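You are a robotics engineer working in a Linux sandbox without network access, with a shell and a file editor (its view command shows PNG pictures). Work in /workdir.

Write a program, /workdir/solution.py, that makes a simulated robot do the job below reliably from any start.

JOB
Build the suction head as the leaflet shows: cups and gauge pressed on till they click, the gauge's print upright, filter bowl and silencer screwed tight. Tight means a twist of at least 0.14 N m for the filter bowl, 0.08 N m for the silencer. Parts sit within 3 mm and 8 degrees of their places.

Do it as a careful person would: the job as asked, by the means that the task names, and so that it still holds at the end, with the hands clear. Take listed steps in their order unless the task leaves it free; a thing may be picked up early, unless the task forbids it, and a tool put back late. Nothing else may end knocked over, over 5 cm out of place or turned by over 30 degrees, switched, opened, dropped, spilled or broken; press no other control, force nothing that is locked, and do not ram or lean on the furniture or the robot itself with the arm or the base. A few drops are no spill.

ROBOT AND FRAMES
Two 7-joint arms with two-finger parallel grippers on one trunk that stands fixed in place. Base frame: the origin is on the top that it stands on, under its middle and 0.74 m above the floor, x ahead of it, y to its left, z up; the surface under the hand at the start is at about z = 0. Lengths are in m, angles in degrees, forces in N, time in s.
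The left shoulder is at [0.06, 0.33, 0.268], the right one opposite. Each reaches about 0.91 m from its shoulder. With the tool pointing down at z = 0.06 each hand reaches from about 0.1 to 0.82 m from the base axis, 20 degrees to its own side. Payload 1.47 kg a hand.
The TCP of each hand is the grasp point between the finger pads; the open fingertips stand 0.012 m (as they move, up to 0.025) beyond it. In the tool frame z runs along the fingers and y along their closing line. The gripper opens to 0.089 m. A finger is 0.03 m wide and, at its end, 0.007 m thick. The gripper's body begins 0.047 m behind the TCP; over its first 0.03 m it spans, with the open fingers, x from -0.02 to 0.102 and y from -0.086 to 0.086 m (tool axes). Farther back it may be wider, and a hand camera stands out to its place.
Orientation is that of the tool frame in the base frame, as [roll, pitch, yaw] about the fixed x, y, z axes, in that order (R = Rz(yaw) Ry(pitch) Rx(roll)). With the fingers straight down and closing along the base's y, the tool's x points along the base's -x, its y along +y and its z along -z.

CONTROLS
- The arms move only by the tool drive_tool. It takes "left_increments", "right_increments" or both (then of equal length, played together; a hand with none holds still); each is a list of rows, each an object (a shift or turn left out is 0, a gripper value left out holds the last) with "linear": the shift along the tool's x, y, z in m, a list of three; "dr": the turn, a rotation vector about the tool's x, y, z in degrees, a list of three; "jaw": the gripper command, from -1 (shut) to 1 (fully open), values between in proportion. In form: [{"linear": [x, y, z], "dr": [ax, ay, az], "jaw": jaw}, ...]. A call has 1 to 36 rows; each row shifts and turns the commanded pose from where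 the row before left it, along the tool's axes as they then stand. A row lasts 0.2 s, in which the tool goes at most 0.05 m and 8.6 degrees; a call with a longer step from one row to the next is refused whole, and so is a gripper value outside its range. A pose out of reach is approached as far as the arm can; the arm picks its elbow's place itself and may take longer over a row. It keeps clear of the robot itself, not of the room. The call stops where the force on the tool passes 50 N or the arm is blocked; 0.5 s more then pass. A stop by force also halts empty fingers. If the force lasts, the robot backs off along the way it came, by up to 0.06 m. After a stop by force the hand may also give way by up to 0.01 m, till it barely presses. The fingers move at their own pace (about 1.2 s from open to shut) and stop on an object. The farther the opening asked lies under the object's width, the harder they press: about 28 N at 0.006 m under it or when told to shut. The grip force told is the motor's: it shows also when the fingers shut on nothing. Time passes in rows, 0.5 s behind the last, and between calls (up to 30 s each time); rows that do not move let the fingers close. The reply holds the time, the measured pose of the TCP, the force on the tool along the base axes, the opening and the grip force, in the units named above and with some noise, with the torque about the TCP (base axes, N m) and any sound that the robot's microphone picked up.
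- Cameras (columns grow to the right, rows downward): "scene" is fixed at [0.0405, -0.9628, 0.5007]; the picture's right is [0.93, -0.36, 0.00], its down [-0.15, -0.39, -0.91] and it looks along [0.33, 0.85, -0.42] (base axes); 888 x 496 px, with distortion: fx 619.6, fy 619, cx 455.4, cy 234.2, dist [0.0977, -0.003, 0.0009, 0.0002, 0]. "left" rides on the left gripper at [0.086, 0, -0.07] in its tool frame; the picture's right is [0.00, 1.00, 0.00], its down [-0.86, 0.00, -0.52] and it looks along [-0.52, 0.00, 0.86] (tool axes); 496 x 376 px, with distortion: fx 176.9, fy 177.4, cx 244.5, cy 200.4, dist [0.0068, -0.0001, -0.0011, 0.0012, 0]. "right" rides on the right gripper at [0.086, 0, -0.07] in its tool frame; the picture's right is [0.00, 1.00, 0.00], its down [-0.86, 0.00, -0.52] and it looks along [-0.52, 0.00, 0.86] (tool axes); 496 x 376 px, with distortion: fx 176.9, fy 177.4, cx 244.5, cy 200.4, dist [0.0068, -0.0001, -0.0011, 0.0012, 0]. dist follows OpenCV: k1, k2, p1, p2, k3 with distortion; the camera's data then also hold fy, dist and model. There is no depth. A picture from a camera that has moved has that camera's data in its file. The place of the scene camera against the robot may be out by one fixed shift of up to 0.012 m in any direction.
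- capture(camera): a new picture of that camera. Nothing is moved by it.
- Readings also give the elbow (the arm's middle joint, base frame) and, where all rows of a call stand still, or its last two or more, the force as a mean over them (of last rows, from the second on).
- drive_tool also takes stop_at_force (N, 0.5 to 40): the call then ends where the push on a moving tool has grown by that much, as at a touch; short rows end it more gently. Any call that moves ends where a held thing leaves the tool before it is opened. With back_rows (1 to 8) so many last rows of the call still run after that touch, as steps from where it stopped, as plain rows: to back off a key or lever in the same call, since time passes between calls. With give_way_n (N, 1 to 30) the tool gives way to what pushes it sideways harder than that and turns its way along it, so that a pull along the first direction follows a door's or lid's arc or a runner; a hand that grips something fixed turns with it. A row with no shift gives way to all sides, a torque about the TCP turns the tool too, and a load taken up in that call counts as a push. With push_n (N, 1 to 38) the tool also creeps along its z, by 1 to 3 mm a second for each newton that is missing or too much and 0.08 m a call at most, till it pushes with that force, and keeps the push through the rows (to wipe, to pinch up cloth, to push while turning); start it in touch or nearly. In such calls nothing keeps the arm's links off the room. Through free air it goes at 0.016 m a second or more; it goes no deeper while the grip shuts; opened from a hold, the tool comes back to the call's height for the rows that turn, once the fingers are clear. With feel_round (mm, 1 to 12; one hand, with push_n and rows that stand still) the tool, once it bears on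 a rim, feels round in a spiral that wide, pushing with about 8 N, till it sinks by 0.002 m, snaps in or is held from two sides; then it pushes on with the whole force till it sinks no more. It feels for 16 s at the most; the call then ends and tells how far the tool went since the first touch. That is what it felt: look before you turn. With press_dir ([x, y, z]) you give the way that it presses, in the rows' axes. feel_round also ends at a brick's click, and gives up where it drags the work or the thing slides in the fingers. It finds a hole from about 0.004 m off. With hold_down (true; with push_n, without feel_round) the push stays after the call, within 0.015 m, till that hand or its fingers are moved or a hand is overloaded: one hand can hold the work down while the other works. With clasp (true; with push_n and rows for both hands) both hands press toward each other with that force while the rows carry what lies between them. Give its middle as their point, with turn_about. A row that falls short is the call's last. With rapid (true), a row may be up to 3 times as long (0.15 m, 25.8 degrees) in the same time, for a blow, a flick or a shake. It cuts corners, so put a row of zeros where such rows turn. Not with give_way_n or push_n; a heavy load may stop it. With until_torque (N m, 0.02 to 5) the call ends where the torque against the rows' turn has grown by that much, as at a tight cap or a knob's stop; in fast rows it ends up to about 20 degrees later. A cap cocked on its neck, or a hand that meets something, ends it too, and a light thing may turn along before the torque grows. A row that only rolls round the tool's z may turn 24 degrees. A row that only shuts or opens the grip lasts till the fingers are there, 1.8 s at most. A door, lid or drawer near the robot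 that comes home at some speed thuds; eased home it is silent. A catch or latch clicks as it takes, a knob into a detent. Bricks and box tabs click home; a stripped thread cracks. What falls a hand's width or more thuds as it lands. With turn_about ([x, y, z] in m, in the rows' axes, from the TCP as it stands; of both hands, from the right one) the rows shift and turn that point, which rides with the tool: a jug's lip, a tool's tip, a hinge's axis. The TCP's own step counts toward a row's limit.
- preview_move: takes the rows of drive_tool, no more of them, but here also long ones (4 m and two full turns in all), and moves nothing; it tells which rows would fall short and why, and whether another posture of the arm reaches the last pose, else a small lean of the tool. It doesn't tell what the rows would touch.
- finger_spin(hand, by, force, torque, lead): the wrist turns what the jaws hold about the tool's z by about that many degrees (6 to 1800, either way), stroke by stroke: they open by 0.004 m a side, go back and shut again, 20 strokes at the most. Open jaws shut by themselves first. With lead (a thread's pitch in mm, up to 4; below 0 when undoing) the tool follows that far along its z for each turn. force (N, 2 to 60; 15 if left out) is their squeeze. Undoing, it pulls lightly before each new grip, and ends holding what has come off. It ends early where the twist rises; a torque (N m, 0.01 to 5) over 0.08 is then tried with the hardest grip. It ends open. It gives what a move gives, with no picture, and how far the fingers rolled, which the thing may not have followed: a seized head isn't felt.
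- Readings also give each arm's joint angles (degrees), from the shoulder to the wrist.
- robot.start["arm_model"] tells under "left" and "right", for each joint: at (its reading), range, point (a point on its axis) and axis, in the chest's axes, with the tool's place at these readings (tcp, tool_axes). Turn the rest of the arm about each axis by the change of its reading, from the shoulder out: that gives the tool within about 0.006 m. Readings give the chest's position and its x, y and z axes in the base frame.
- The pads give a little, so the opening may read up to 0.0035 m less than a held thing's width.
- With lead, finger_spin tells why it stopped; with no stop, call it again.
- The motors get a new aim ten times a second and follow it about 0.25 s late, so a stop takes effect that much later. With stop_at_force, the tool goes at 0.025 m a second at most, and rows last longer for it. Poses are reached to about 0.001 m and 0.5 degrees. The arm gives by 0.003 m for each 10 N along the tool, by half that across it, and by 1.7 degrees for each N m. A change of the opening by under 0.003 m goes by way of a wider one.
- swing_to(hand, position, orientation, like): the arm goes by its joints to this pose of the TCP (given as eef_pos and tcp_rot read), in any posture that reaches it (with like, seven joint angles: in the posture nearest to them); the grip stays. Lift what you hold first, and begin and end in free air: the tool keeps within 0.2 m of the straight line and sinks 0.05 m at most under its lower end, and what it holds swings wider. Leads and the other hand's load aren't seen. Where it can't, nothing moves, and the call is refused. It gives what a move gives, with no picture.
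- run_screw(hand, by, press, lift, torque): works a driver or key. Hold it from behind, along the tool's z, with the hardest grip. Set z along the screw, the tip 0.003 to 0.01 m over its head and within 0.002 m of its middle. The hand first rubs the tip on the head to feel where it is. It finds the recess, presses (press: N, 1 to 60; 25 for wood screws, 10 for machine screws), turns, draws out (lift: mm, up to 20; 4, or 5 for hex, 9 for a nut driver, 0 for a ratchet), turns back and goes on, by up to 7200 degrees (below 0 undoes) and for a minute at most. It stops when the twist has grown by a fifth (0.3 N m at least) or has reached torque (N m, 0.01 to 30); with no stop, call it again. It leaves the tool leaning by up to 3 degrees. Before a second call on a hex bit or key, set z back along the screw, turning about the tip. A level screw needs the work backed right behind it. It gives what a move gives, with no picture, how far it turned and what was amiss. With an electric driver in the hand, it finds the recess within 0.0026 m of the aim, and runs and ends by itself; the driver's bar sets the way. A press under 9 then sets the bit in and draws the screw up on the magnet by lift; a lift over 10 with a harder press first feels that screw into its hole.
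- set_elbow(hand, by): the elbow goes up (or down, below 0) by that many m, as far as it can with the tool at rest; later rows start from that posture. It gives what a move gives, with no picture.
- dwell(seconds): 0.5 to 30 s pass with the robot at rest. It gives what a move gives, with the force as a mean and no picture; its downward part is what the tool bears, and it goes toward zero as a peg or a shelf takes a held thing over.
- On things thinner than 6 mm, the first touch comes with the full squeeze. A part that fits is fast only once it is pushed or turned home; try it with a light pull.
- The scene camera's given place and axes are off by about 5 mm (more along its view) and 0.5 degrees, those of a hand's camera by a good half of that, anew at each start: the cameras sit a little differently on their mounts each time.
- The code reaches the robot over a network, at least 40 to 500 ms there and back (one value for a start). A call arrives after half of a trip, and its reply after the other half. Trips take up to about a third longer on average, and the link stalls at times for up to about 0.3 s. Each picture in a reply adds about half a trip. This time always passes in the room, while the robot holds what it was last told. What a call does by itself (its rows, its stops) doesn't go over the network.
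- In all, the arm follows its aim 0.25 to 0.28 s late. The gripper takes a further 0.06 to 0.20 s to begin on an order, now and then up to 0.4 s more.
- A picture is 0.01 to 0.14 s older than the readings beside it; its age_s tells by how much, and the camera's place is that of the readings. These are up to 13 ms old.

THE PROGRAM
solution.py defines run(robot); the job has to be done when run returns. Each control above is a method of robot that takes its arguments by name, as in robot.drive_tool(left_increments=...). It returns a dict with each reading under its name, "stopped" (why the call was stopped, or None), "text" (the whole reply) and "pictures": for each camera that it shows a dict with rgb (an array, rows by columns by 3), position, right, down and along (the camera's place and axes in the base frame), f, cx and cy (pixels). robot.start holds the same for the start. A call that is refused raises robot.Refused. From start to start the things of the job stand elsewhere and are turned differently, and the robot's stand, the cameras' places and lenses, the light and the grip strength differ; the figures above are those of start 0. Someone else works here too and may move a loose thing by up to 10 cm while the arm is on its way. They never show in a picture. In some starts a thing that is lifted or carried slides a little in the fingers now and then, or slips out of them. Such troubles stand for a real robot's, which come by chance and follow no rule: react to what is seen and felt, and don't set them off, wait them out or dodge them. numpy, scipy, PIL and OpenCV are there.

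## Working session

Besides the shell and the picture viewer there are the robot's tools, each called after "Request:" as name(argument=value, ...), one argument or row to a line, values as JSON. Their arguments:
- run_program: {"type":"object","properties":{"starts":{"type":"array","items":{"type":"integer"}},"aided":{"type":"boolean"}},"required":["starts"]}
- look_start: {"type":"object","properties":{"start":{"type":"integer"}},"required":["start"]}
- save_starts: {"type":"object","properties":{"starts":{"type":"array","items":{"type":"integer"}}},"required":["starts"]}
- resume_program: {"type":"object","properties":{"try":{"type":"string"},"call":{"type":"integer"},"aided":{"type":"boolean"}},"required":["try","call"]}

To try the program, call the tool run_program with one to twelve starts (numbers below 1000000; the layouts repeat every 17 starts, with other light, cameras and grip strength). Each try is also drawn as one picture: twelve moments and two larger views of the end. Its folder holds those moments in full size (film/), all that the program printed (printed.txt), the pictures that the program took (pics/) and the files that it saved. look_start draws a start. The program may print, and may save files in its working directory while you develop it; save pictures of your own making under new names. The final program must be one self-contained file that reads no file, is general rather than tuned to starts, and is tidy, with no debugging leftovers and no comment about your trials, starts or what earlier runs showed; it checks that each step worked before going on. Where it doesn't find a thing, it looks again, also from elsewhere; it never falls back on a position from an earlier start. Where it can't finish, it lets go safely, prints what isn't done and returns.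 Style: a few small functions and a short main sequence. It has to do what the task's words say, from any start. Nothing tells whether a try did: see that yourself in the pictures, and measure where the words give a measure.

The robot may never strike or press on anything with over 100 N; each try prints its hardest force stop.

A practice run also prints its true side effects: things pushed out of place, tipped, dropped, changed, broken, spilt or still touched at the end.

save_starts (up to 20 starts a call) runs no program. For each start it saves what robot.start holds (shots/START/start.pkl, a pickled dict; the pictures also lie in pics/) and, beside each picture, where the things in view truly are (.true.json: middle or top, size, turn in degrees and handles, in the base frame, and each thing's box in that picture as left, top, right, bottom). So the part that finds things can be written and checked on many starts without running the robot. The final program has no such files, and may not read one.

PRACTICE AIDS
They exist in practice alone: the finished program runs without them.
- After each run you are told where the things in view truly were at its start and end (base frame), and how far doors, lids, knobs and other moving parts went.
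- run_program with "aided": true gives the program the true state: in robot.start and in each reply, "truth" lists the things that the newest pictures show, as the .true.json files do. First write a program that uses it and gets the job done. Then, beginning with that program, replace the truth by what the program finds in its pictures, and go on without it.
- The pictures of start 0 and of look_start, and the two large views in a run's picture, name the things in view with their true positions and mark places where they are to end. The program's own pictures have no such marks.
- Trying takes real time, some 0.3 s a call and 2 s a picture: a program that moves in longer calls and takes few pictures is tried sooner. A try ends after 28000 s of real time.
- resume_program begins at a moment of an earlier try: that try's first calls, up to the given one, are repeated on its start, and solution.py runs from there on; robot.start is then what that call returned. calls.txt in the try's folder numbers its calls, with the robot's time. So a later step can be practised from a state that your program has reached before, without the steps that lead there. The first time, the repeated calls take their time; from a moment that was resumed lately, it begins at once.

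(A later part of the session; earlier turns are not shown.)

Request:
run_program(
  starts=[0,2,4,5,6,9,12,13],
  aided=true,
)

```text
start 0: the program ran to its end; ended at 783 s after 576 calls; force stops 0; side effects: none; picture: runs/009_start0/film.png
truly, at the start (base frame, m): long spacer sleeve middle [0.234, 0.383, 0.019], turned 68.0 degrees; long spacer sleeve middle [0.466, 0.215, 0.019], turned -138.0 degrees; short spacer sleeve middle [0.184, 0.297, 0.012], turned 101.0 degrees; short spacer sleeve middle [0.235, 0.101, 0.012], turned 17.0 degrees; long spacer sleeve middle [0.358, 0.281, 0.019], turned -35.0 degrees; long spacer sleeve middle [0.299, -0.002, 0.019], turned 129.0 degrees; filter element middle [0.483, 0.276, 0.017], turned 138.0 degrees; large suction cup middle [0.287, -0.316, 0.015], turned -86.0 degrees; large suction cup middle [0.496, -0.157, 0.015], turned -52.0 degrees; large suction cup middle [0.274, -0.071, 0.015], turned -24.0 degrees; large suction cup middle [0.249, -0.232, 0.015], turned -40.0 degrees; small suction cup middle [0.345, -0.322, 0.015], turned 99.0 degrees; small suction cup middle [0.35, -0.439, 0.015], turned 74.0 degrees; filter bowl middle [0.5, -0.065, 0.026], turned -110.0 degrees; silencer middle [0.318, -0.513, 0.023], turned -50.0 degrees; vacuum gauge middle [0.434, -0.238, 0.015], turned -1.0 degrees
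truly, at the end (base frame, m): long spacer sleeve middle [0.406, -0.082, 0.053], turned 77.0 degrees; long spacer sleeve middle [0.405, 0.053, 0.053], turned 171.0 degrees; short spacer sleeve middle [0.195, 0.278, 0.012], turned 101.0 degrees; short spacer sleeve middle [0.405, -0.015, 0.046], turned 29.0 degrees; long spacer sleeve middle [0.335, 0.053, 0.053], turned -33.0 degrees; long spacer sleeve middle [0.299, -0.002, 0.019], turned 129.0 degrees; filter element middle [0.398, -0.152, 0.061], turned 171.0 degrees; large suction cup middle [0.335, 0.052, 0.087], turned -51.0 degrees; large suction cup middle [0.335, -0.082, 0.087], turned -62.0 degrees; large suction cup middle [0.405, -0.082, 0.088], turned -50.0 degrees; large suction cup middle [0.405, 0.052, 0.087], turned -33.0 degrees; small suction cup middle [0.405, -0.015, 0.073], turned 98.0 degrees; small suction cup middle [0.335, -0.015, 0.073], turned 127.0 degrees; filter bowl middle [0.398, -0.152, 0.061], turned 60.0 degrees; silencer middle [0.338, -0.198, 0.057], turned -63.0 degrees; vacuum gauge middle [0.335, -0.14, 0.049], turned -89.0 degrees

start 2: the program ran to its end; ended at 757 s after 381 calls; force stops 1, the hardest at 50 N; side effects: none; picture: runs/009_start2/film.png
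truly, at the start (base frame, m): long spacer sleeve middle [0.391, -0.082, 0.019], turned -94.0 degrees; long spacer sleeve middle [0.483, -0.022, 0.019], turned 153.0 degrees; short spacer sleeve middle [0.276, -0.046, 0.012], turned 51.0 degrees; short spacer sleeve middle [0.158, -0.018, 0.012], turned 9.0 degrees; long spacer sleeve middle [0.348, 0.045, 0.019], turned -10.0 degrees; long spacer sleeve middle [0.417, -0.01, 0.019], turned -43.0 degrees; large suction cup middle [0.154, -0.521, 0.015], turned 134.0 degrees; large suction cup middle [0.481, -0.638, 0.015], turned -153.0 degrees; large suction cup middle [0.228, -0.569, 0.015], turned 40.0 degrees; large suction cup middle [0.507, -0.395, 0.015], turned -29.0 degrees; small suction cup middle [0.28, -0.319, 0.015], turned -96.0 degrees; small suction cup middle [0.442, -0.754, 0.015], turned 112.0 degrees; filter bowl middle [0.457, -0.259, 0.026], turned 160.0 degrees; silencer middle [0.407, -0.448, 0.023], turned -116.0 degrees; vacuum gauge middle [0.208, -0.28, 0.015], turned 153.0 degrees; leaflet middle [0.664, -0.223, 0.133], turned -91.0 degrees
truly, at the end (base frame, m): long spacer sleeve middle [0.404, -0.148, 0.053], turned -103.0 degrees; long spacer sleeve middle [0.335, -0.281, 0.053], turned 116.0 degrees; short spacer sleeve middle [0.335, -0.215, 0.046], turned 6.0 degrees; short spacer sleeve middle [0.404, -0.215, 0.046], turned -44.0 degrees; long spacer sleeve middle [0.335, -0.148, 0.053], turned -10.0 degrees; long spacer sleeve middle [0.405, -0.282, 0.053], turned -125.0 degrees; filter element middle [0.398, -0.352, 0.061], turned -78.0 degrees; large suction cup middle [0.405, -0.148, 0.087], turned -60.0 degrees; large suction cup middle [0.335, -0.282, 0.087],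 turned -93.0 degrees; large suction cup middle [0.335, -0.148, 0.087], turned 113.0 degrees; large suction cup middle [0.405, -0.282, 0.087], turned -14.0 degrees; small suction cup middle [0.405, -0.215, 0.073], turned -51.0 degrees; small suction cup middle [0.335, -0.215, 0.073], turned -148.0 degrees; filter bowl middle [0.398, -0.352, 0.061], turned -84.0 degrees; silencer middle [0.338, -0.398, 0.057], turned -105.0 degrees; vacuum gauge middle [0.335, -0.34, 0.049], turned -91.0 degrees

start 4: the program ran to its end; ended at 635 s after 959 calls; force stops 0; side effects: none; picture: runs/009_start4/film.png
truly, at the start (base frame, m): long spacer sleeve middle [0.07, 0.207, 0.019], turned 159.0 degrees; long spacer sleeve middle [0.183, 0.065, 0.019], turned 179.0 degrees; short spacer sleeve middle [0.163, 0.186, 0.012], turned -50.0 degrees; short spacer sleeve middle [0.058, 0.123, 0.012], turned -109.0 degrees; long spacer sleeve middle [0.288, 0.269, 0.019], turned 97.0 degrees; long spacer sleeve middle [0.427, 0.057, 0.019], turned -120.0 degrees; filter element middle [0.282, -0.188, 0.017], turned -128.0 degrees; large suction cup middle [0.732, -0.246, 0.015], turned 52.0 degrees; large suction cup middle [0.431, -0.337, 0.015], turned -112.0 degrees; large suction cup middle [0.45, -0.435, 0.015], turned 179.0 degrees; large suction cup middle [0.652, -0.408, 0.015], turned -17.0 degrees; small suction cup middle [0.5, -0.277, 0.015], turned 49.0 degrees; small suction cup middle [0.648, -0.163, 0.015], turned -32.0 degrees; filter bowl middle [0.214, 0.123, 0.026], turned 72.0 degrees; silencer middle [0.445, -0.025, 0.023], turned 26.0 degrees; vacuum gauge middle [0.558, -0.137, 0.015], turned -27.0 degrees
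truly, at the end (base frame, m): long spacer sleeve middle [0.415, -0.054, 0.053], turned 144.0 degrees; long spacer sleeve middle [0.366, -0.103, 0.053], turned 112.0 degrees; short spacer sleeve middle [0.12, 0.252, 0.01], turned 147.0 degrees; short spacer sleeve middle [0.368, -0.007, 0.046], turned -165.0 degrees; long spacer sleeve middle [0.271, -0.009, 0.053], turned 129.0 degrees; long spacer sleeve middle [0.32, 0.04, 0.053], turned -125.0 degrees; filter element middle [0.46, -0.108, 0.061], turned -134.0 degrees; large suction cup middle [0.366, -0.104, 0.087], turned 81.0 degrees; large suction cup middle [0.32, 0.04, 0.087], turned -116.0 degrees; large suction cup middle [0.271, -0.009, 0.087], turned -124.0 degrees; large suction cup middle [0.415, -0.054, 0.087], turned 89.0 degrees; small suction cup middle [0.368, -0.007, 0.073], turned 134.0 degrees; small suction cup middle [0.318, -0.057, 0.073], turned 14.0 degrees; filter bowl middle [0.46, -0.109, 0.061], turned -141.0 degrees; silencer middle [0.45, -0.184, 0.057], turned -1.0 degrees; vacuum gauge middle [0.407, -0.145, 0.049], turned -45.0 degrees

start 5: the program ran to its end; ended at 929 s after 590 calls; force stops 0; side effects: none; picture: runs/009_start5/film.png
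truly, at the start (base frame, m): long spacer sleeve middle [0.43, 0.177, 0.019], turned 69.0 degrees; long spacer sleeve middle [0.349, 0.344, 0.019], turned -37.0 degrees; short spacer sleeve middle [0.275, 0.278, 0.012], turned -148.0 degrees; short spacer sleeve middle [0.153, 0.092, 0.012], turned 50.0 degrees; long spacer sleeve middle [0.219, 0.269, 0.019], turned -88.0 degrees; long spacer sleeve middle [0.358, 0.221, 0.019], turned -26.0 degrees; filter element middle [0.122, 0.214, 0.017], turned -5.0 degrees; large suction cup middle [0.072, 0.114, 0.015], turned -31.0 degrees; large suction cup middle [0.103, -0.144, 0.015], turned 82.0 degrees; large suction cup middle [0.385, 0.09, 0.015], turned 104.0 degrees; large suction cup middle [0.269, -0.285, 0.015], turned 99.0 degrees; small suction cup middle [0.242, -0.128, 0.015], turned -27.0 degrees; small suction cup middle [0.396, -0.021, 0.015], turned -93.0 degrees; filter bowl middle [0.105, 0.42, 0.026], turned -142.0 degrees; silencer middle [0.152, -0.192, 0.023], turned 73.0 degrees; vacuum gauge middle [0.443, -0.236, 0.015], turned -89.0 degrees
truly, at the end (base frame, m): long spacer sleeve middle [0.305, 0.068, 0.053], turned 59.0 degrees; long spacer sleeve middle [0.235, 0.068, 0.053], turned -140.0 degrees; short spacer sleeve middle [0.235, 0.135, 0.046], turned -166.0 degrees; short spacer sleeve middle [0.305, 0.135, 0.046], turned 50.0 degrees; long spacer sleeve middle [0.304, 0.202, 0.053], turned -84.0 degrees; long spacer sleeve middle [0.234, 0.202, 0.053], turned 0.0 degrees; filter element middle [0.298, -0.002, 0.061], turned -97.0 degrees; large suction cup middle [0.305, 0.202, 0.087], turned -2.0 degrees; large suction cup middle [0.305, 0.068, 0.087], turned 135.0 degrees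; large suction cup middle [0.235, 0.202, 0.087], turned 74.0 degrees; large suction cup middle [0.235, 0.068, 0.087], turned 160.0 degrees; small suction cup middle [0.235, 0.135, 0.073], turned 38.0 degrees; small suction cup middle [0.305, 0.135, 0.073], turned -56.0 degrees; filter bowl middle [0.163, 0.465, 0.022], turned -83.0 degrees; silencer middle [0.238, -0.048, 0.057], turned 110.0 degrees; vacuum gauge middle [0.235, 0.01, 0.049], turned -90.0 degrees

start 6: the program ran to its end; ended at 773 s after 387 calls; force stops 0; side effects: none; picture: runs/009_start6/film.png
truly, at the start (base frame, m): long spacer sleeve middle [0.416, 0.025, 0.019], turned 172.0 degrees; long spacer sleeve middle [0.307, 0.113, 0.019], turned -110.0 degrees; short spacer sleeve middle [0.325, 0.164, 0.012], turned 79.0 degrees; short spacer sleeve middle [0.124, -0.102, 0.012], turned 10.0 degrees; long spacer sleeve middle [0.394, 0.099, 0.019], turned 95.0 degrees; long spacer sleeve middle [0.378, 0.303, 0.019], turned 107.0 degrees; filter element middle [0.411, 0.163, 0.017], turned -36.0 degrees; large suction cup middle [0.524, -0.306, 0.015], turned 178.0 degrees; large suction cup middle [0.274, -0.261, 0.015], turned -153.0 degrees; large suction cup middle [0.185, -0.107, 0.015], turned -14.0 degrees; large suction cup middle [0.041, -0.207, 0.015], turned 2.0 degrees; small suction cup middle [0.229, -0.515, 0.015], turned -2.0 degrees; small suction cup middle [0.084, -0.031, 0.015], turned 162.0 degrees; filter bowl middle [0.115, 0.117, 0.026], turned -77.0 degrees; silencer middle [0.37, -0.062, 0.023], turned 30.0 degrees; vacuum gauge middle [0.328, -0.384, 0.015], turned 123.0 degrees
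truly, at the end (base frame, m): long spacer sleeve middle [0.305, 0.052, 0.053], turned -164.0 degrees; long spacer sleeve middle [0.235, 0.053, 0.053], turned -100.0 degrees; short spacer sleeve middle [0.235, -0.015, 0.046], turned 107.0 degrees; short spacer sleeve middle [0.305, -0.015, 0.046], turned -38.0 degrees; long spacer sleeve middle [0.306, -0.082, 0.053], turned 91.0 degrees; long spacer sleeve middle [0.235, -0.081, 0.053], turned -23.0 degrees; filter element middle [0.298, -0.152, 0.061], turned -45.0 degrees; large suction cup middle [0.305, -0.082, 0.087], turned -167.0 degrees; large suction cup middle [0.305, 0.052, 0.087], turned -69.0 degrees; large suction cup middle [0.235, 0.052, 0.087], turned 5.0 degrees; large suction cup middle [0.235, -0.082, 0.087], turned -73.0 degrees; small suction cup middle [0.235, -0.015, 0.073], turned -178.0 degrees; small suction cup middle [0.305, -0.015, 0.073], turned 164.0 degrees; filter bowl middle [0.298, -0.152, 0.061], turned 167.0 degrees; silencer middle [0.238, -0.198, 0.057], turned -12.0 degrees; vacuum gauge middle [0.235, -0.14, 0.049], turned -91.0 degrees

start 9: the program ran to its end; ended at 626 s after 381 calls; force stops 0; side effects: none; picture: runs/009_start9/film.png
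truly, at the start (base frame, m): long spacer sleeve middle [0.268, 0.209, 0.019], turned 161.0 degrees; long spacer sleeve middle [0.276, 0.417, 0.019], turned 160.0 degrees; short spacer sleeve middle [0.475, 0.359, 0.012], turned 146.0 degrees; short spacer sleeve middle [0.266, 0.046, 0.012], turned 23.0 degrees; long spacer sleeve middle [0.338, 0.376, 0.019], turned 87.0 degrees; long spacer sleeve middle [0.266, 0.317, 0.019], turned 115.0 degrees; filter element middle [0.477, 0.074, 0.017], turned -3.0 degrees; large suction cup middle [0.17, 0.105, 0.015], turned 130.0 degrees; large suction cup middle [0.383, -0.291, 0.015], turned -170.0 degrees; large suction cup middle [0.106, -0.146, 0.015], turned 54.0 degrees; large suction cup middle [0.417, -0.211, 0.015], turned 77.0 degrees; small suction cup middle [0.512, -0.052, 0.015], turned 163.0 degrees; small suction cup middle [0.498, -0.182, 0.015], turned 45.0 degrees; filter bowl middle [0.606, 0.341, 0.026], turned 165.0 degrees; silencer middle [0.268, -0.206, 0.023], turned -42.0 degrees; vacuum gauge middle [0.425, -0.132, 0.015], turned -93.0 degrees
truly, at the end (base frame, m): long spacer sleeve middle [0.405, 0.118, 0.053], turned 147.0 degrees; long spacer sleeve middle [0.335, 0.252, 0.053], turned 166.0 degrees; short spacer sleeve middle [0.335, 0.185, 0.046], turned 131.0 degrees; short spacer sleeve middle [0.405, 0.186, 0.046], turned -20.0 degrees; long spacer sleeve middle [0.335, 0.119, 0.053], turned 85.0 degrees; long spacer sleeve middle [0.405, 0.253, 0.053], turned 100.0 degrees; filter element middle [0.398, 0.048, 0.061], turned -28.0 degrees; large suction cup middle [0.335, 0.118, 0.087], turned 128.0 degrees; large suction cup middle [0.335, 0.252, 0.087], turned -114.0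 degrees; large suction cup middle [0.405, 0.252, 0.087], turned -68.0 degrees; large suction cup middle [0.405, 0.118, 0.087], turned 97.0 degrees; small suction cup middle [0.405, 0.185, 0.073], turned -167.0 degrees; small suction cup middle [0.335, 0.185, 0.073], turned 29.0 degrees; filter bowl middle [0.398, 0.048, 0.061], turned -19.0 degrees; silencer middle [0.338, 0.002, 0.057], turned -49.0 degrees; vacuum gauge middle [0.335, 0.06, 0.049], turned -90.0 degrees

start 12: the program ran to its end; ended at 941 s after 587 calls; force stops 0; side effects: none; picture: runs/009_start12/film.png
truly, at the start (base frame, m): long spacer sleeve middle [0.248, 0.066, 0.019], turned -39.0 degrees; long spacer sleeve middle [0.291, -0.079, 0.019], turned -90.0 degrees; short spacer sleeve middle [0.496, 0.24, 0.012], turned -67.0 degrees; short spacer sleeve middle [0.545, 0.247, 0.012], turned 105.0 degrees; long spacer sleeve middle [0.356, 0.222, 0.019], turned -153.0 degrees; long spacer sleeve middle [0.376, 0.173, 0.019], turned -163.0 degrees; filter element middle [0.486, 0.074, 0.017], turned -167.0 degrees; large suction cup middle [0.347, -0.403, 0.015], turned -173.0 degrees; large suction cup middle [0.21, -0.123, 0.015], turned -115.0 degrees; large suction cup middle [0.429, -0.318, 0.015], turned -170.0 degrees; small suction cup middle [0.476, -0.16, 0.015], turned 15.0 degrees; small suction cup middle [0.164, -0.27, 0.015], turned -79.0 degrees; filter bowl middle [0.256, 0.332, 0.026], turned -60.0 degrees; silencer middle [0.213, -0.434, 0.023], turned 109.0 degrees; vacuum gauge middle [0.34, -0.305, 0.015], turned -159.0 degrees; leaflet middle [0.656, -0.008, 0.133], turned -89.0 degrees
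truly, at the end (base frame, m): long spacer sleeve middle [0.335, 0.052, 0.053], turned -15.0 degrees; long spacer sleeve middle [0.336, -0.082, 0.053], turned -87.0 degrees; short spacer sleeve middle [0.405, -0.015, 0.046], turned -145.0 degrees; short spacer sleeve middle [0.336, -0.015, 0.046], turned 112.0 degrees; long spacer sleeve middle [0.405, 0.052, 0.053], turned -143.0 degrees; long spacer sleeve middle [0.406, -0.081, 0.053], turned -157.0 degrees; filter element middle [0.536, 0.101, 0.011], turned 65.0 degrees; large suction cup middle [0.335, 0.052, 0.087], turned -44.0 degrees; large suction cup middle [0.405, -0.082, 0.087], turned 64.0 degrees; large suction cup middle [0.405, 0.052, 0.087], turned 179.0 degrees; large suction cup middle [0.335, -0.082, 0.087], turned -98.0 degrees; small suction cup middle [0.405, -0.015, 0.073], turned 19.0 degrees; small suction cup middle [0.335, -0.015, 0.073], turned -115.0 degrees; filter bowl middle [0.398, -0.152, 0.061], turned 103.0 degrees; silencer middle [0.338, -0.198, 0.057], turned 131.0 degrees; vacuum gauge middle [0.335, -0.14, 0.049], turned -90.0 degrees

start 13: the program ran to its end; ended at 1370 s after 1796 calls; force stops 0; side effects: none; picture: runs/009_start13/film.png
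truly, at the start (base frame, m): long spacer sleeve middle [0.321, 0.526, 0.019], turned 43.0 degrees; long spacer sleeve middle [0.347, 0.265, 0.019], turned -81.0 degrees; short spacer sleeve middle [0.41, 0.39, 0.012], turned -167.0 degrees; short spacer sleeve middle [0.213, 0.404, 0.012], turned 146.0 degrees; long spacer sleeve middle [0.224, 0.139, 0.019], turned -14.0 degrees; filter element middle [0.418, 0.044, 0.017], turned -56.0 degrees; large suction cup middle [0.299, -0.231, 0.015], turned 70.0 degrees; large suction cup middle [0.356, -0.1, 0.015], turned -147.0 degrees; large suction cup middle [0.053, -0.085, 0.015], turned -170.0 degrees; large suction cup middle [0.465, -0.284, 0.015], turned -8.0 degrees; small suction cup middle [0.191, 0.078, 0.015], turned -103.0 degrees; small suction cup middle [0.432, -0.38, 0.015], turned 92.0 degrees; filter bowl middle [0.281, 0.376, 0.026], turned -13.0 degrees; silencer middle [0.277, -0.132, 0.023], turned 1.0 degrees; vacuum gauge middle [0.402, -0.219, 0.015], turned -15.0 degrees; leaflet middle [0.566, 0.071, 0.133], turned -92.0 degrees
truly, at the end (base frame, m): long spacer sleeve middle [0.321, 0.526, 0.019], turned 43.0 degrees; long spacer sleeve middle [0.355, 0.203, 0.053], turned -84.0 degrees; short spacer sleeve middle [0.355, 0.135, 0.046], turned 106.0 degrees; short spacer sleeve middle [0.285, 0.135, 0.046], turned 18.0 degrees; long spacer sleeve middle [0.285, 0.202, 0.053], turned 4.0 degrees; long spacer sleeve middle [0.285, 0.068, 0.053], turned -156.0 degrees; filter element middle [0.348, -0.001, 0.061], turned -55.0 degrees; large suction cup middle [0.285, 0.202, 0.087], turned 174.0 degrees; large suction cup middle [0.355, 0.068, 0.087], turned -117.0 degrees; large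 suction cup middle [0.355, 0.202, 0.087], turned 145.0 degrees; large suction cup middle [0.285, 0.068, 0.087], turned 90.0 degrees; small suction cup middle [0.285, 0.135, 0.073], turned -96.0 degrees; small suction cup middle [0.355, 0.135, 0.073], turned -113.0 degrees; filter bowl middle [0.348, -0.002, 0.061], turned 145.0 degrees; silencer middle [0.288, -0.048, 0.057], turned 16.0 degrees; vacuum gauge middle [0.285, 0.01, 0.049], turned -89.0 degrees
```

```bash
cd /workdir/runs && cat 009_start9/notes.txt | sed -n '3,18p;58,66p;100,140p' | cut -c1-170; for s in 0 2 4 5 6 12 13; do echo "== $s"; grep -E "TROUBLE|LOST|STOPPED|HEARD|REFUSED|aside|felt" 009_start$s/notes.txt | cut -c1-170; done; ls -la --time-style=full-iso 009_start*/notes.txt | cut -c40-
```

```text
56 80s STEP short sleeve [-55.0, 35.0, 34.5]
60 93s close short sleeve [266.3, 46.85, 0.0] score 0.74 shift [0.218, -0.418, 0.0]
64 99s grasp [0.266, 0.047, 0.031, 331.355, 0.0] off [0.4, -1.05, 0.8] width 21.2 24.0
67 102s hold [0.56, 0.68, 0.3, -1.19] 0.749 [0.825, 0.747, 0.002, -0.003] 0.732
67 102s home right [0.405, 0.183, 0.066, 296.208, 0.0] twist 240.09
71 106s aligned [-0.42, 0.03, 35.79]
72 108s lowered [-0.12, 0.23, 3.49]  [1.9, 4.1, -1.2] stopped in row 4 (right hand): the force on the tool changed by as much as was asked; the commanded pose now lies on
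73 120s felt [0.18, 1.53, -1.31]  [-0.4, -0.5, 2.0] stopped in row 5 (right hand): it sank and bears again, or is held from two sides; the commanded pose is now the measu
76 122s seen -2.97 score 0.424 
76 122s STEP short sleeve [-55.0, -35.0, 34.5]
82 137s close short sleeve [474.78, 358.56, 0.0] score 0.737 shift [-0.226, -0.065, 0.0]
87 143s grasp [0.475, 0.359, 0.031, 243.945, 0.0] off [0.62, 2.14, 0.7] width 21.3 24.0
90 146s hold [-0.06, -0.07, 0.63, -1.37] 0.76 [0.442, -0.083, 0.005, -0.004] 0.716
90 146s home left [0.336, 0.186, 0.066, 227.203, 0.0] twist 254.69
94 149s aligned [-0.05, -0.67, 35.89]
95 152s lowered [-0.353, -0.267, -0.306]  [0.2, 0.2, 1.4] stopped in row 4 (left hand): the force on the tool changed by as much as was asked; the commanded pose now lies
181 250s aligned [-0.05, -0.3, 13.7]
182 251s lowered [0.45, -0.3, 6.9]  [-0.4, -1.0, -0.4] stopped in row 3 (left hand): the force on the tool changed by as much as was asked; the commanded pose now lies on
183 253s felt [-0.253, -0.198, -0.296] snap [-0.1, -0.1, 0.2] stopped in row 5 (left hand): it sank and bears again, or is held from two sides; the commanded pose is now 
186 256s seen -0.367 score 0.638 
186 256s STEP small cup [-55.0, -35.0, 58.0]
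192 267s close small cup [497.65, -181.52, 0.0] score 0.608 shift [-0.461, 0.188, 0.0]
195 271s grasp [0.498, -0.182, 0.03, 228.7, 0.0] off [0.446, 0.218, -0.0] width 28.9 24.2
198 276s hold [-0.44, -0.18, -0.35, -2.21] 0.646 [-1.07, -0.22, -0.0, -0.0] 0.596
198 276s home right [0.336, 0.186, 0.088, 211.922, 0.0] twist 150.09
296 370s aligned [-0.32, 0.05, 13.5]
297 372s lowered [-0.215, -0.349, 0.098] snap [-0.7, -1.2, 0.2] stopped in row 4 (right hand): the force on the tool changed by as much as was asked; the commanded pose n
300 374s seen -1.75 score 0.506 
300 374s STEP filter element [82.0, 28.0, 44.5]
304 378s close filter element [477.54, 73.94, 0.0] score 0.625 shift [0.447, 0.215, 0.0]
307 383s grasp [0.478, 0.074, 0.038, 149.067, 0.0] off [-0.938, 0.959, 0.3] width 24.4 23.1
310 386s hold [-0.89, 0.072, 0.485, -0.183] 0.785 [-0.505, 0.135, 0.005, -0.002] 0.781
310 386s home right [0.398, 0.049, 0.083, 123.218, 0.0] twist 74.92
314 389s aligned [-0.12, -0.53, 12.2]
315 391s lowered [-0.22, -0.234, -0.505]  [0.5, -0.6, 0.9] stopped in row 4 (right hand): the force on the tool changed by as much as was asked; the commanded pose now li
318 393s seen -1.54 score 0.661 
318 393s STEP filter bowl [82.0, 28.0, 35.0]
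324 408s close filter bowl [605.33, 340.6, 0.0] score 0.436 shift [-1.4, -1.14, 0.0]
327 413s grasp [0.605, 0.341, 0.056, 241.23, 0.0] off [-1.23, 0.7, -0.1] width 44.0 23.7
330 417s hold [0.374, -0.455, 0.115, -0.208] 0.525 [0.421, -0.444, 0.003, -0.003] 0.518
330 417s home left [0.398, 0.048, 0.091, 230.176, 0.0] twist 270.04
334 420s aligned [0.42, 0.12, 45.9]
335 423s lowered [-0.18, 0.22, 4.3]  [0.2, 0.1, 1.2] stopped in row 4 (left hand): the force on the tool changed by as much as was asked; the commanded pose now lies on t
336 424s pushed [-0.08, 0.12, 4.3]  [-3.8, 1.5, 4.0]
337 487s spun [-0.383, 0.622, 0.002]  ['fingers rolled: 884.0', 'strokes: 7', 'stopped: the twist at the wrist rose to the torque asked for']
340 489s seen -0.911 score 0.387 
340 489s STEP silencer [128.0, -32.0, 34.5]
344 495s close silencer [267.59, -206.08, 0.0] score 0.522 shift [-0.11, -0.716, 0.0]
348 500s grasp [0.268, -0.206, 0.048, 36.204, 0.0] off [0.31, 0.38, -1.2] width 22.0 23.9
351 503s hold [-0.23, -0.26, 0.07, -2.23] 0.591 [-0.434, -0.195, 0.004, -0.008] 0.551
351 503s home left [0.338, 0.002, 0.081, 25.294, 0.0] twist 74.99
354 506s aligned [-0.14, 0.47, 13.0]
355 507s lowered [-0.14, -0.13, 4.2]  [1.0, -2.5, -0.3] stopped in row 4 (left hand): the force on the tool changed by as much as was asked; the commanded pose now lies o
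356 509s pushed [-0.14, -0.13, 4.2]  [-0.4, -1.9, 4.0]
357 570s spun [-0.24, -0.23, 2.0]  ['fingers rolled: 950.0', 'strokes: 6']
358 592s spun [0.06, -0.53, 2.1]  ['fingers rolled: 126.0', 'strokes: 3', 'stopped: the twist at the wrist rose to the torque asked for']
361 595s seen -0.762 score 0.501 
361 595s STEP gauge [70.0, -35.0, 34.5]
367 610s close gauge [425.44, -131.81, 0.0] score 0.607 shift [0.046, 0.717, 0.0]
370 615s grasp [0.425, -0.132, 0.034, 133.388, 0.0] off [0.16, 0.31, 2.0] width 39.3 23.5
373 618s hold [-1.45, -0.26, 1.19, -3.43] 0.752 [-1.15, -0.22, 0.0, 0.0] 0.553
373 618s home right [0.335, 0.059, 0.071, 136.659, 0.0] twist 81.93
377 622s aligned [-0.18, -0.9, 15.0]
378 623s lowered [0.017, 0.504, -0.701] snap [1.2, 1.2, -2.6] stopped in row 4 (right hand): the force on the tool changed by as much as was asked; the commanded pose now
381 626s seen -1.9 score 0.579 -89.94
== 0
274 146s LOST there is no place for the short sleeve
274 146s TROUBLE no hand can get at the part
306 238s aside [302.13, 176.03, 0.0] [0.305, 0.174, 0.04, 147.6, 15.1]
322 267s felt [-0.31, 1.0, -1.21]  [-0.7, -0.9, 0.4] stopped in row 5 (left hand): it sank and bears again, or is held from two sides; the commanded pose is now the measu
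342 291s TROUBLE no hand can get at the part
350 302s TROUBLE no hand can get at the part
361 314s TROUBLE no hand can get at the part
379 347s felt [-1.37, 0.3, -1.3] snap [0.3, 0.7, 1.4] stopped in row 5 (right hand): it sank and bears again, or is held from two sides; the commanded pose is now the mea
399 375s felt [-1.14, -0.16, -0.09] snap [0.3, 0.4, 1.6] stopped in row 5 (right hand): it sank and bears again, or is held from two sides; the commanded pose is now the 
418 401s felt [-1.14, 0.66, -0.3] snap [0.9, 1.6, 0.5] stopped in row 5 (right hand): it sank and bears again, or is held from two sides; the commanded pose is now the me
438 429s felt [-1.38, 0.23, -0.09] snap [0.7, 0.1, 0.5] stopped in row 5 (right hand): it sank and bears again, or is held from two sides; the commanded pose is now the m
457 468s felt [0.04, -3.59, -2.59]  [-0.5, 0.3, 1.4] stopped in row 5 (right hand): it sank and bears again, or is held from two sides; the commanded pose is now the meas
479 498s felt [-0.87, -0.834, -0.589] snap [-1.8, -1.1, 1.5] stopped in row 5 (right hand): it sank and bears again, or is held from two sides; the commanded pose is now 
555 754s aside [220.76, -67.91, 0.0] [0.221, -0.068, 0.035, 133.399, -0.1]
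573 780s felt [-0.738, -0.513, -0.498] snap [-0.3, 0.2, -0.1] stopped in row 5 (right hand): it sank and bears again, or is held from two sides; the commanded pose is now
== 2
72 140s felt [-0.51, 0.72, -5.3]  [0.7, -0.9, 1.0] stopped in row 5 (right hand): the force on the tool passed its limit at 50 N (the readings are from after the stop); t
90 169s felt [-0.337, -0.731, -0.69]  [0.5, 0.9, -0.2] stopped in row 5 (right hand): it sank and bears again, or is held from two sides; the commanded pose is now the me
124 223s felt [-0.07, -1.49, -0.81]  [-0.6, 0.5, 0.4] stopped in row 5 (right hand): it sank and bears again, or is held from two sides; the commanded pose is now the mea
158 282s felt [-1.36, -1.55, -0.71]  [0.2, 0.1, 0.6] stopped in row 5 (right hand): it sank and bears again, or is held from two sides; the commanded pose is now the meas
177 309s felt [0.033, 0.651, -0.293] snap [-0.6, 0.0, 0.8] stopped in row 5 (right hand): it sank and bears again, or is held from two sides; the commanded pose is now th
248 422s felt [-0.104, 0.371, -0.084] snap [0.3, 0.5, 0.4] stopped in row 5 (right hand): it sank and bears again, or is held from two sides; the commanded pose is now th
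268 452s felt [-0.077, 0.354, -0.193] snap [-1.2, -0.3, 0.0] stopped in row 5 (right hand): it sank and bears again, or is held from two sides; the commanded pose is now 
363 727s aside [203.12, -92.09, 0.0] [0.207, -0.091, 0.034, 195.074, 14.9]
378 754s felt [0.685, 0.25, -0.604] snap [-3.1, -1.8, 1.1] stopped in row 5 (right hand): it sank and bears again, or is held from two sides; the commanded pose is now th
== 4
248 109s LOST there is no place for the short sleeve
637 109s TROUBLE no hand can get at the part
730 208s aside [175.71, 21.73, 0.0] [0.179, 0.016, 0.038, 118.25, 30.1]
956 632s felt [0.203, -0.075, -0.298] snap [-0.9, 0.7, 1.2] stopped in row 5 (right hand): it sank and bears again, or is held from two sides; the commanded pose is now t
== 5
110 206s felt [-0.245, -0.07, -0.801]  [6.0, -1.0, 4.9] None
146 276s felt [-0.88, -0.937, -0.31]  [0.5, -0.2, -0.9] stopped in row 5 (left hand): it sank and bears again, or is held from two sides; the commanded pose is now the me
179 323s felt [-0.045, 0.401, 0.206] snap [0.3, 0.3, 0.5] stopped in row 5 (left hand): it sank and bears again, or is held from two sides; the commanded pose is now the 
213 369s felt [0.152, -0.169, 0.002] snap [0.3, 0.5, 0.5] stopped in row 5 (left hand): it sank and bears again, or is held from two sides; the commanded pose is now the 
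231 393s felt [-0.053, 0.377, 0.009] snap [0.6, -0.4, -0.4] stopped in row 5 (left hand): it sank and bears again, or is held from two sides; the commanded pose is now th
267 444s felt [0.163, 0.179, -0.5] snap [0.2, -1.0, -0.6] stopped in row 5 (left hand): it sank and bears again, or is held from two sides; the commanded pose is now the 
339 496s aside [255.98, -138.97, 0.0] [0.251, -0.137, 0.037, 341.4, 29.9]
387 547s STOPPED stopped in row 1 (left hand): the held thing left the tool; the commanded pose is now the measured one False
390 555s aside [285.74, -139.13, 0.0] [0.292, -0.136, 0.05, 204.001, 30.4]
396 563s TROUBLE the part isn't where it was
513 775s LOST no filter bowl is to be seen
549 807s aside [290.84, -166.02, 0.0] [0.289, -0.163, 0.047, 304.153, 15.3]
== 6
68 130s felt [-1.32, 0.6, -0.39]  [0.2, -0.5, 0.4] stopped in row 5 (right hand): it sank and bears again, or is held from two sides; the commanded pose is now the measur
85 161s felt [0.34, -1.13, -0.3]  [-0.7, 1.1, -0.2] stopped in row 5 (right hand): it sank and bears again, or is held from two sides; the commanded pose is now the measu
193 328s felt [-0.225, -0.451, -0.097] snap [0.8, 0.0, 0.5] stopped in row 5 (right hand): it sank and bears again, or is held from two sides; the commanded pose is now t
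233 376s aside [277.5, 155.36, 0.0] [0.281, 0.155, 0.03, 171.751, 14.9]
250 406s felt [-0.61, -1.11, 0.11] snap [0.6, 1.2, 0.8] stopped in row 5 (right hand): it sank and bears again, or is held from two sides; the commanded pose is now the m
288 471s felt [-0.01, -0.13, -1.0] snap [-0.3, 1.0, -0.7] stopped in row 5 (right hand): it sank and bears again, or is held from two sides; the commanded pose is now the
306 496s felt [-0.786, -0.642, -0.999] snap [-1.4, 0.2, 1.3] stopped in row 5 (right hand): it sank and bears again, or is held from two sides; the commanded pose is now 
== 12
131 190s felt [-0.826, 0.604, -0.51]  [0.6, -0.4, -0.5] stopped in row 5 (left hand): it sank and bears again, or is held from two sides; the commanded pose is now the me
169 238s felt [-2.14, 0.18, -3.3]  [0.2, 0.3, 0.2] stopped in row 5 (left hand): it sank and bears again, or is held from two sides; the commanded pose is now the measure
208 262s aside [200.61, -25.82, 0.0] [0.203, -0.027, 0.03, 156.325, 14.7]
243 311s felt [0.5, 1.02, -0.29] snap [0.0, 1.3, 0.5] stopped in row 5 (right hand): it sank and bears again, or is held from two sides; the commanded pose is now the mea
258 336s aside [183.5, -18.5, 0.0] [0.181, -0.017, 0.033, 336.65, 14.6]
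276 358s felt [-0.222, 0.079, 0.104] snap [-0.7, 0.9, 0.7] stopped in row 5 (right hand): it sank and bears again, or is held from two sides; the commanded pose is now th
295 385s felt [0.168, -0.041, 0.006] snap [0.2, -0.7, -0.1] stopped in row 5 (right hand): it sank and bears again, or is held from two sides; the commanded pose is now t
331 428s felt [-0.476, 0.377, -0.089] snap [-3.1, 0.1, 1.5] stopped in row 5 (right hand): it sank and bears again, or is held from two sides; the commanded pose is now t
343 442s STOPPED stopped in row 10 (right hand): the held thing left the tool; the commanded pose is now the measured one False
343 442s HEARD thud
345 445s TROUBLE the part has slipped out
386 512s TROUBLE the part isn't where it was
514 695s LOST no filter element is to be seen
549 816s aside [203.06, -88.33, 0.0] [0.206, -0.086, 0.049, 224.9, 15.0]
== 13
78 144s aside [176.54, -21.4, 0.0] [0.18, -0.023, 0.031, 152.474, 15.0]
129 227s aside [163.44, -34.21, 0.0] [0.16, -0.04, 0.039, 62.7, 29.4]
131 230s STOPPED None True
547 230s TROUBLE no hand can get at the part
549 388s STOPPED None True
612 464s felt [-0.61, -2.01, -0.79]  [0.8, 0.6, -0.2] stopped in row 5 (right hand): it sank and bears again, or is held from two sides; the commanded pose is now the mea
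730 476s TROUBLE no hand can get at the part
732 520s STOPPED None True
1222 520s TROUBLE no hand can get at the part
1224 707s STOPPED None True
1231 713s TROUBLE the part isn't where it was
1233 716s STOPPED None True
1613 914s felt [-0.42, -1.62, -0.87]  [0.2, 0.6, 0.1] stopped in row 5 (right hand): it sank and bears again, or is held from two sides; the commanded pose is now the mea
1630 945s felt [-0.371, -0.758, -0.303] snap [1.2, -1.4, 0.2] stopped in row 5 (right hand): it sank and bears again, or is held from two sides; the commanded pose is now
1665 997s felt [-0.37, -1.31, -0.5] snap [1.0, -1.1, 0.0] stopped in row 5 (right hand): it sank and bears again, or is held from two sides; the commanded pose is now the
1683 1029s felt [0.17, -1.04, -0.4] snap [-0.9, 0.0, 1.2] stopped in row 5 (right hand): it sank and bears again, or is held from two sides; the commanded pose is now the
1699 1054s felt [-0.52, -1.04, -0.1] snap [0.5, 1.0, 0.4] stopped in row 5 (right hand): it sank and bears again, or is held from two sides; the commanded pose is now the
1731 1107s felt [-0.071, -0.403, -0.393]  [-0.2, -0.3, 0.0] stopped in row 5 (right hand): it sank and bears again, or is held from two sides; the commanded pose is now t
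1793 1367s felt [0.47, -1.71, -0.4] snap [0.4, -1.5, 0.7] stopped in row 5 (right hand): it sank and bears again, or is held from two sides; the commanded pose is now the
22 04:24:24.252529230 +0000 009_start0/notes.txt
22 04:23:56.526077339 +0000 009_start12/notes.txt
22 04:45:42.544136485 +0000 009_start13/notes.txt
22 04:20:01.123833106 +0000 009_start2/notes.txt
22 04:26:54.816871612 +0000 009_start4/notes.txt
22 04:24:26.123139888 +0000 009_start5/notes.txt
22 04:20:15.019606875 +0000 009_start6/notes.txt
22 04:17:37.740458680 +0000 009_start9/notes.txt
```

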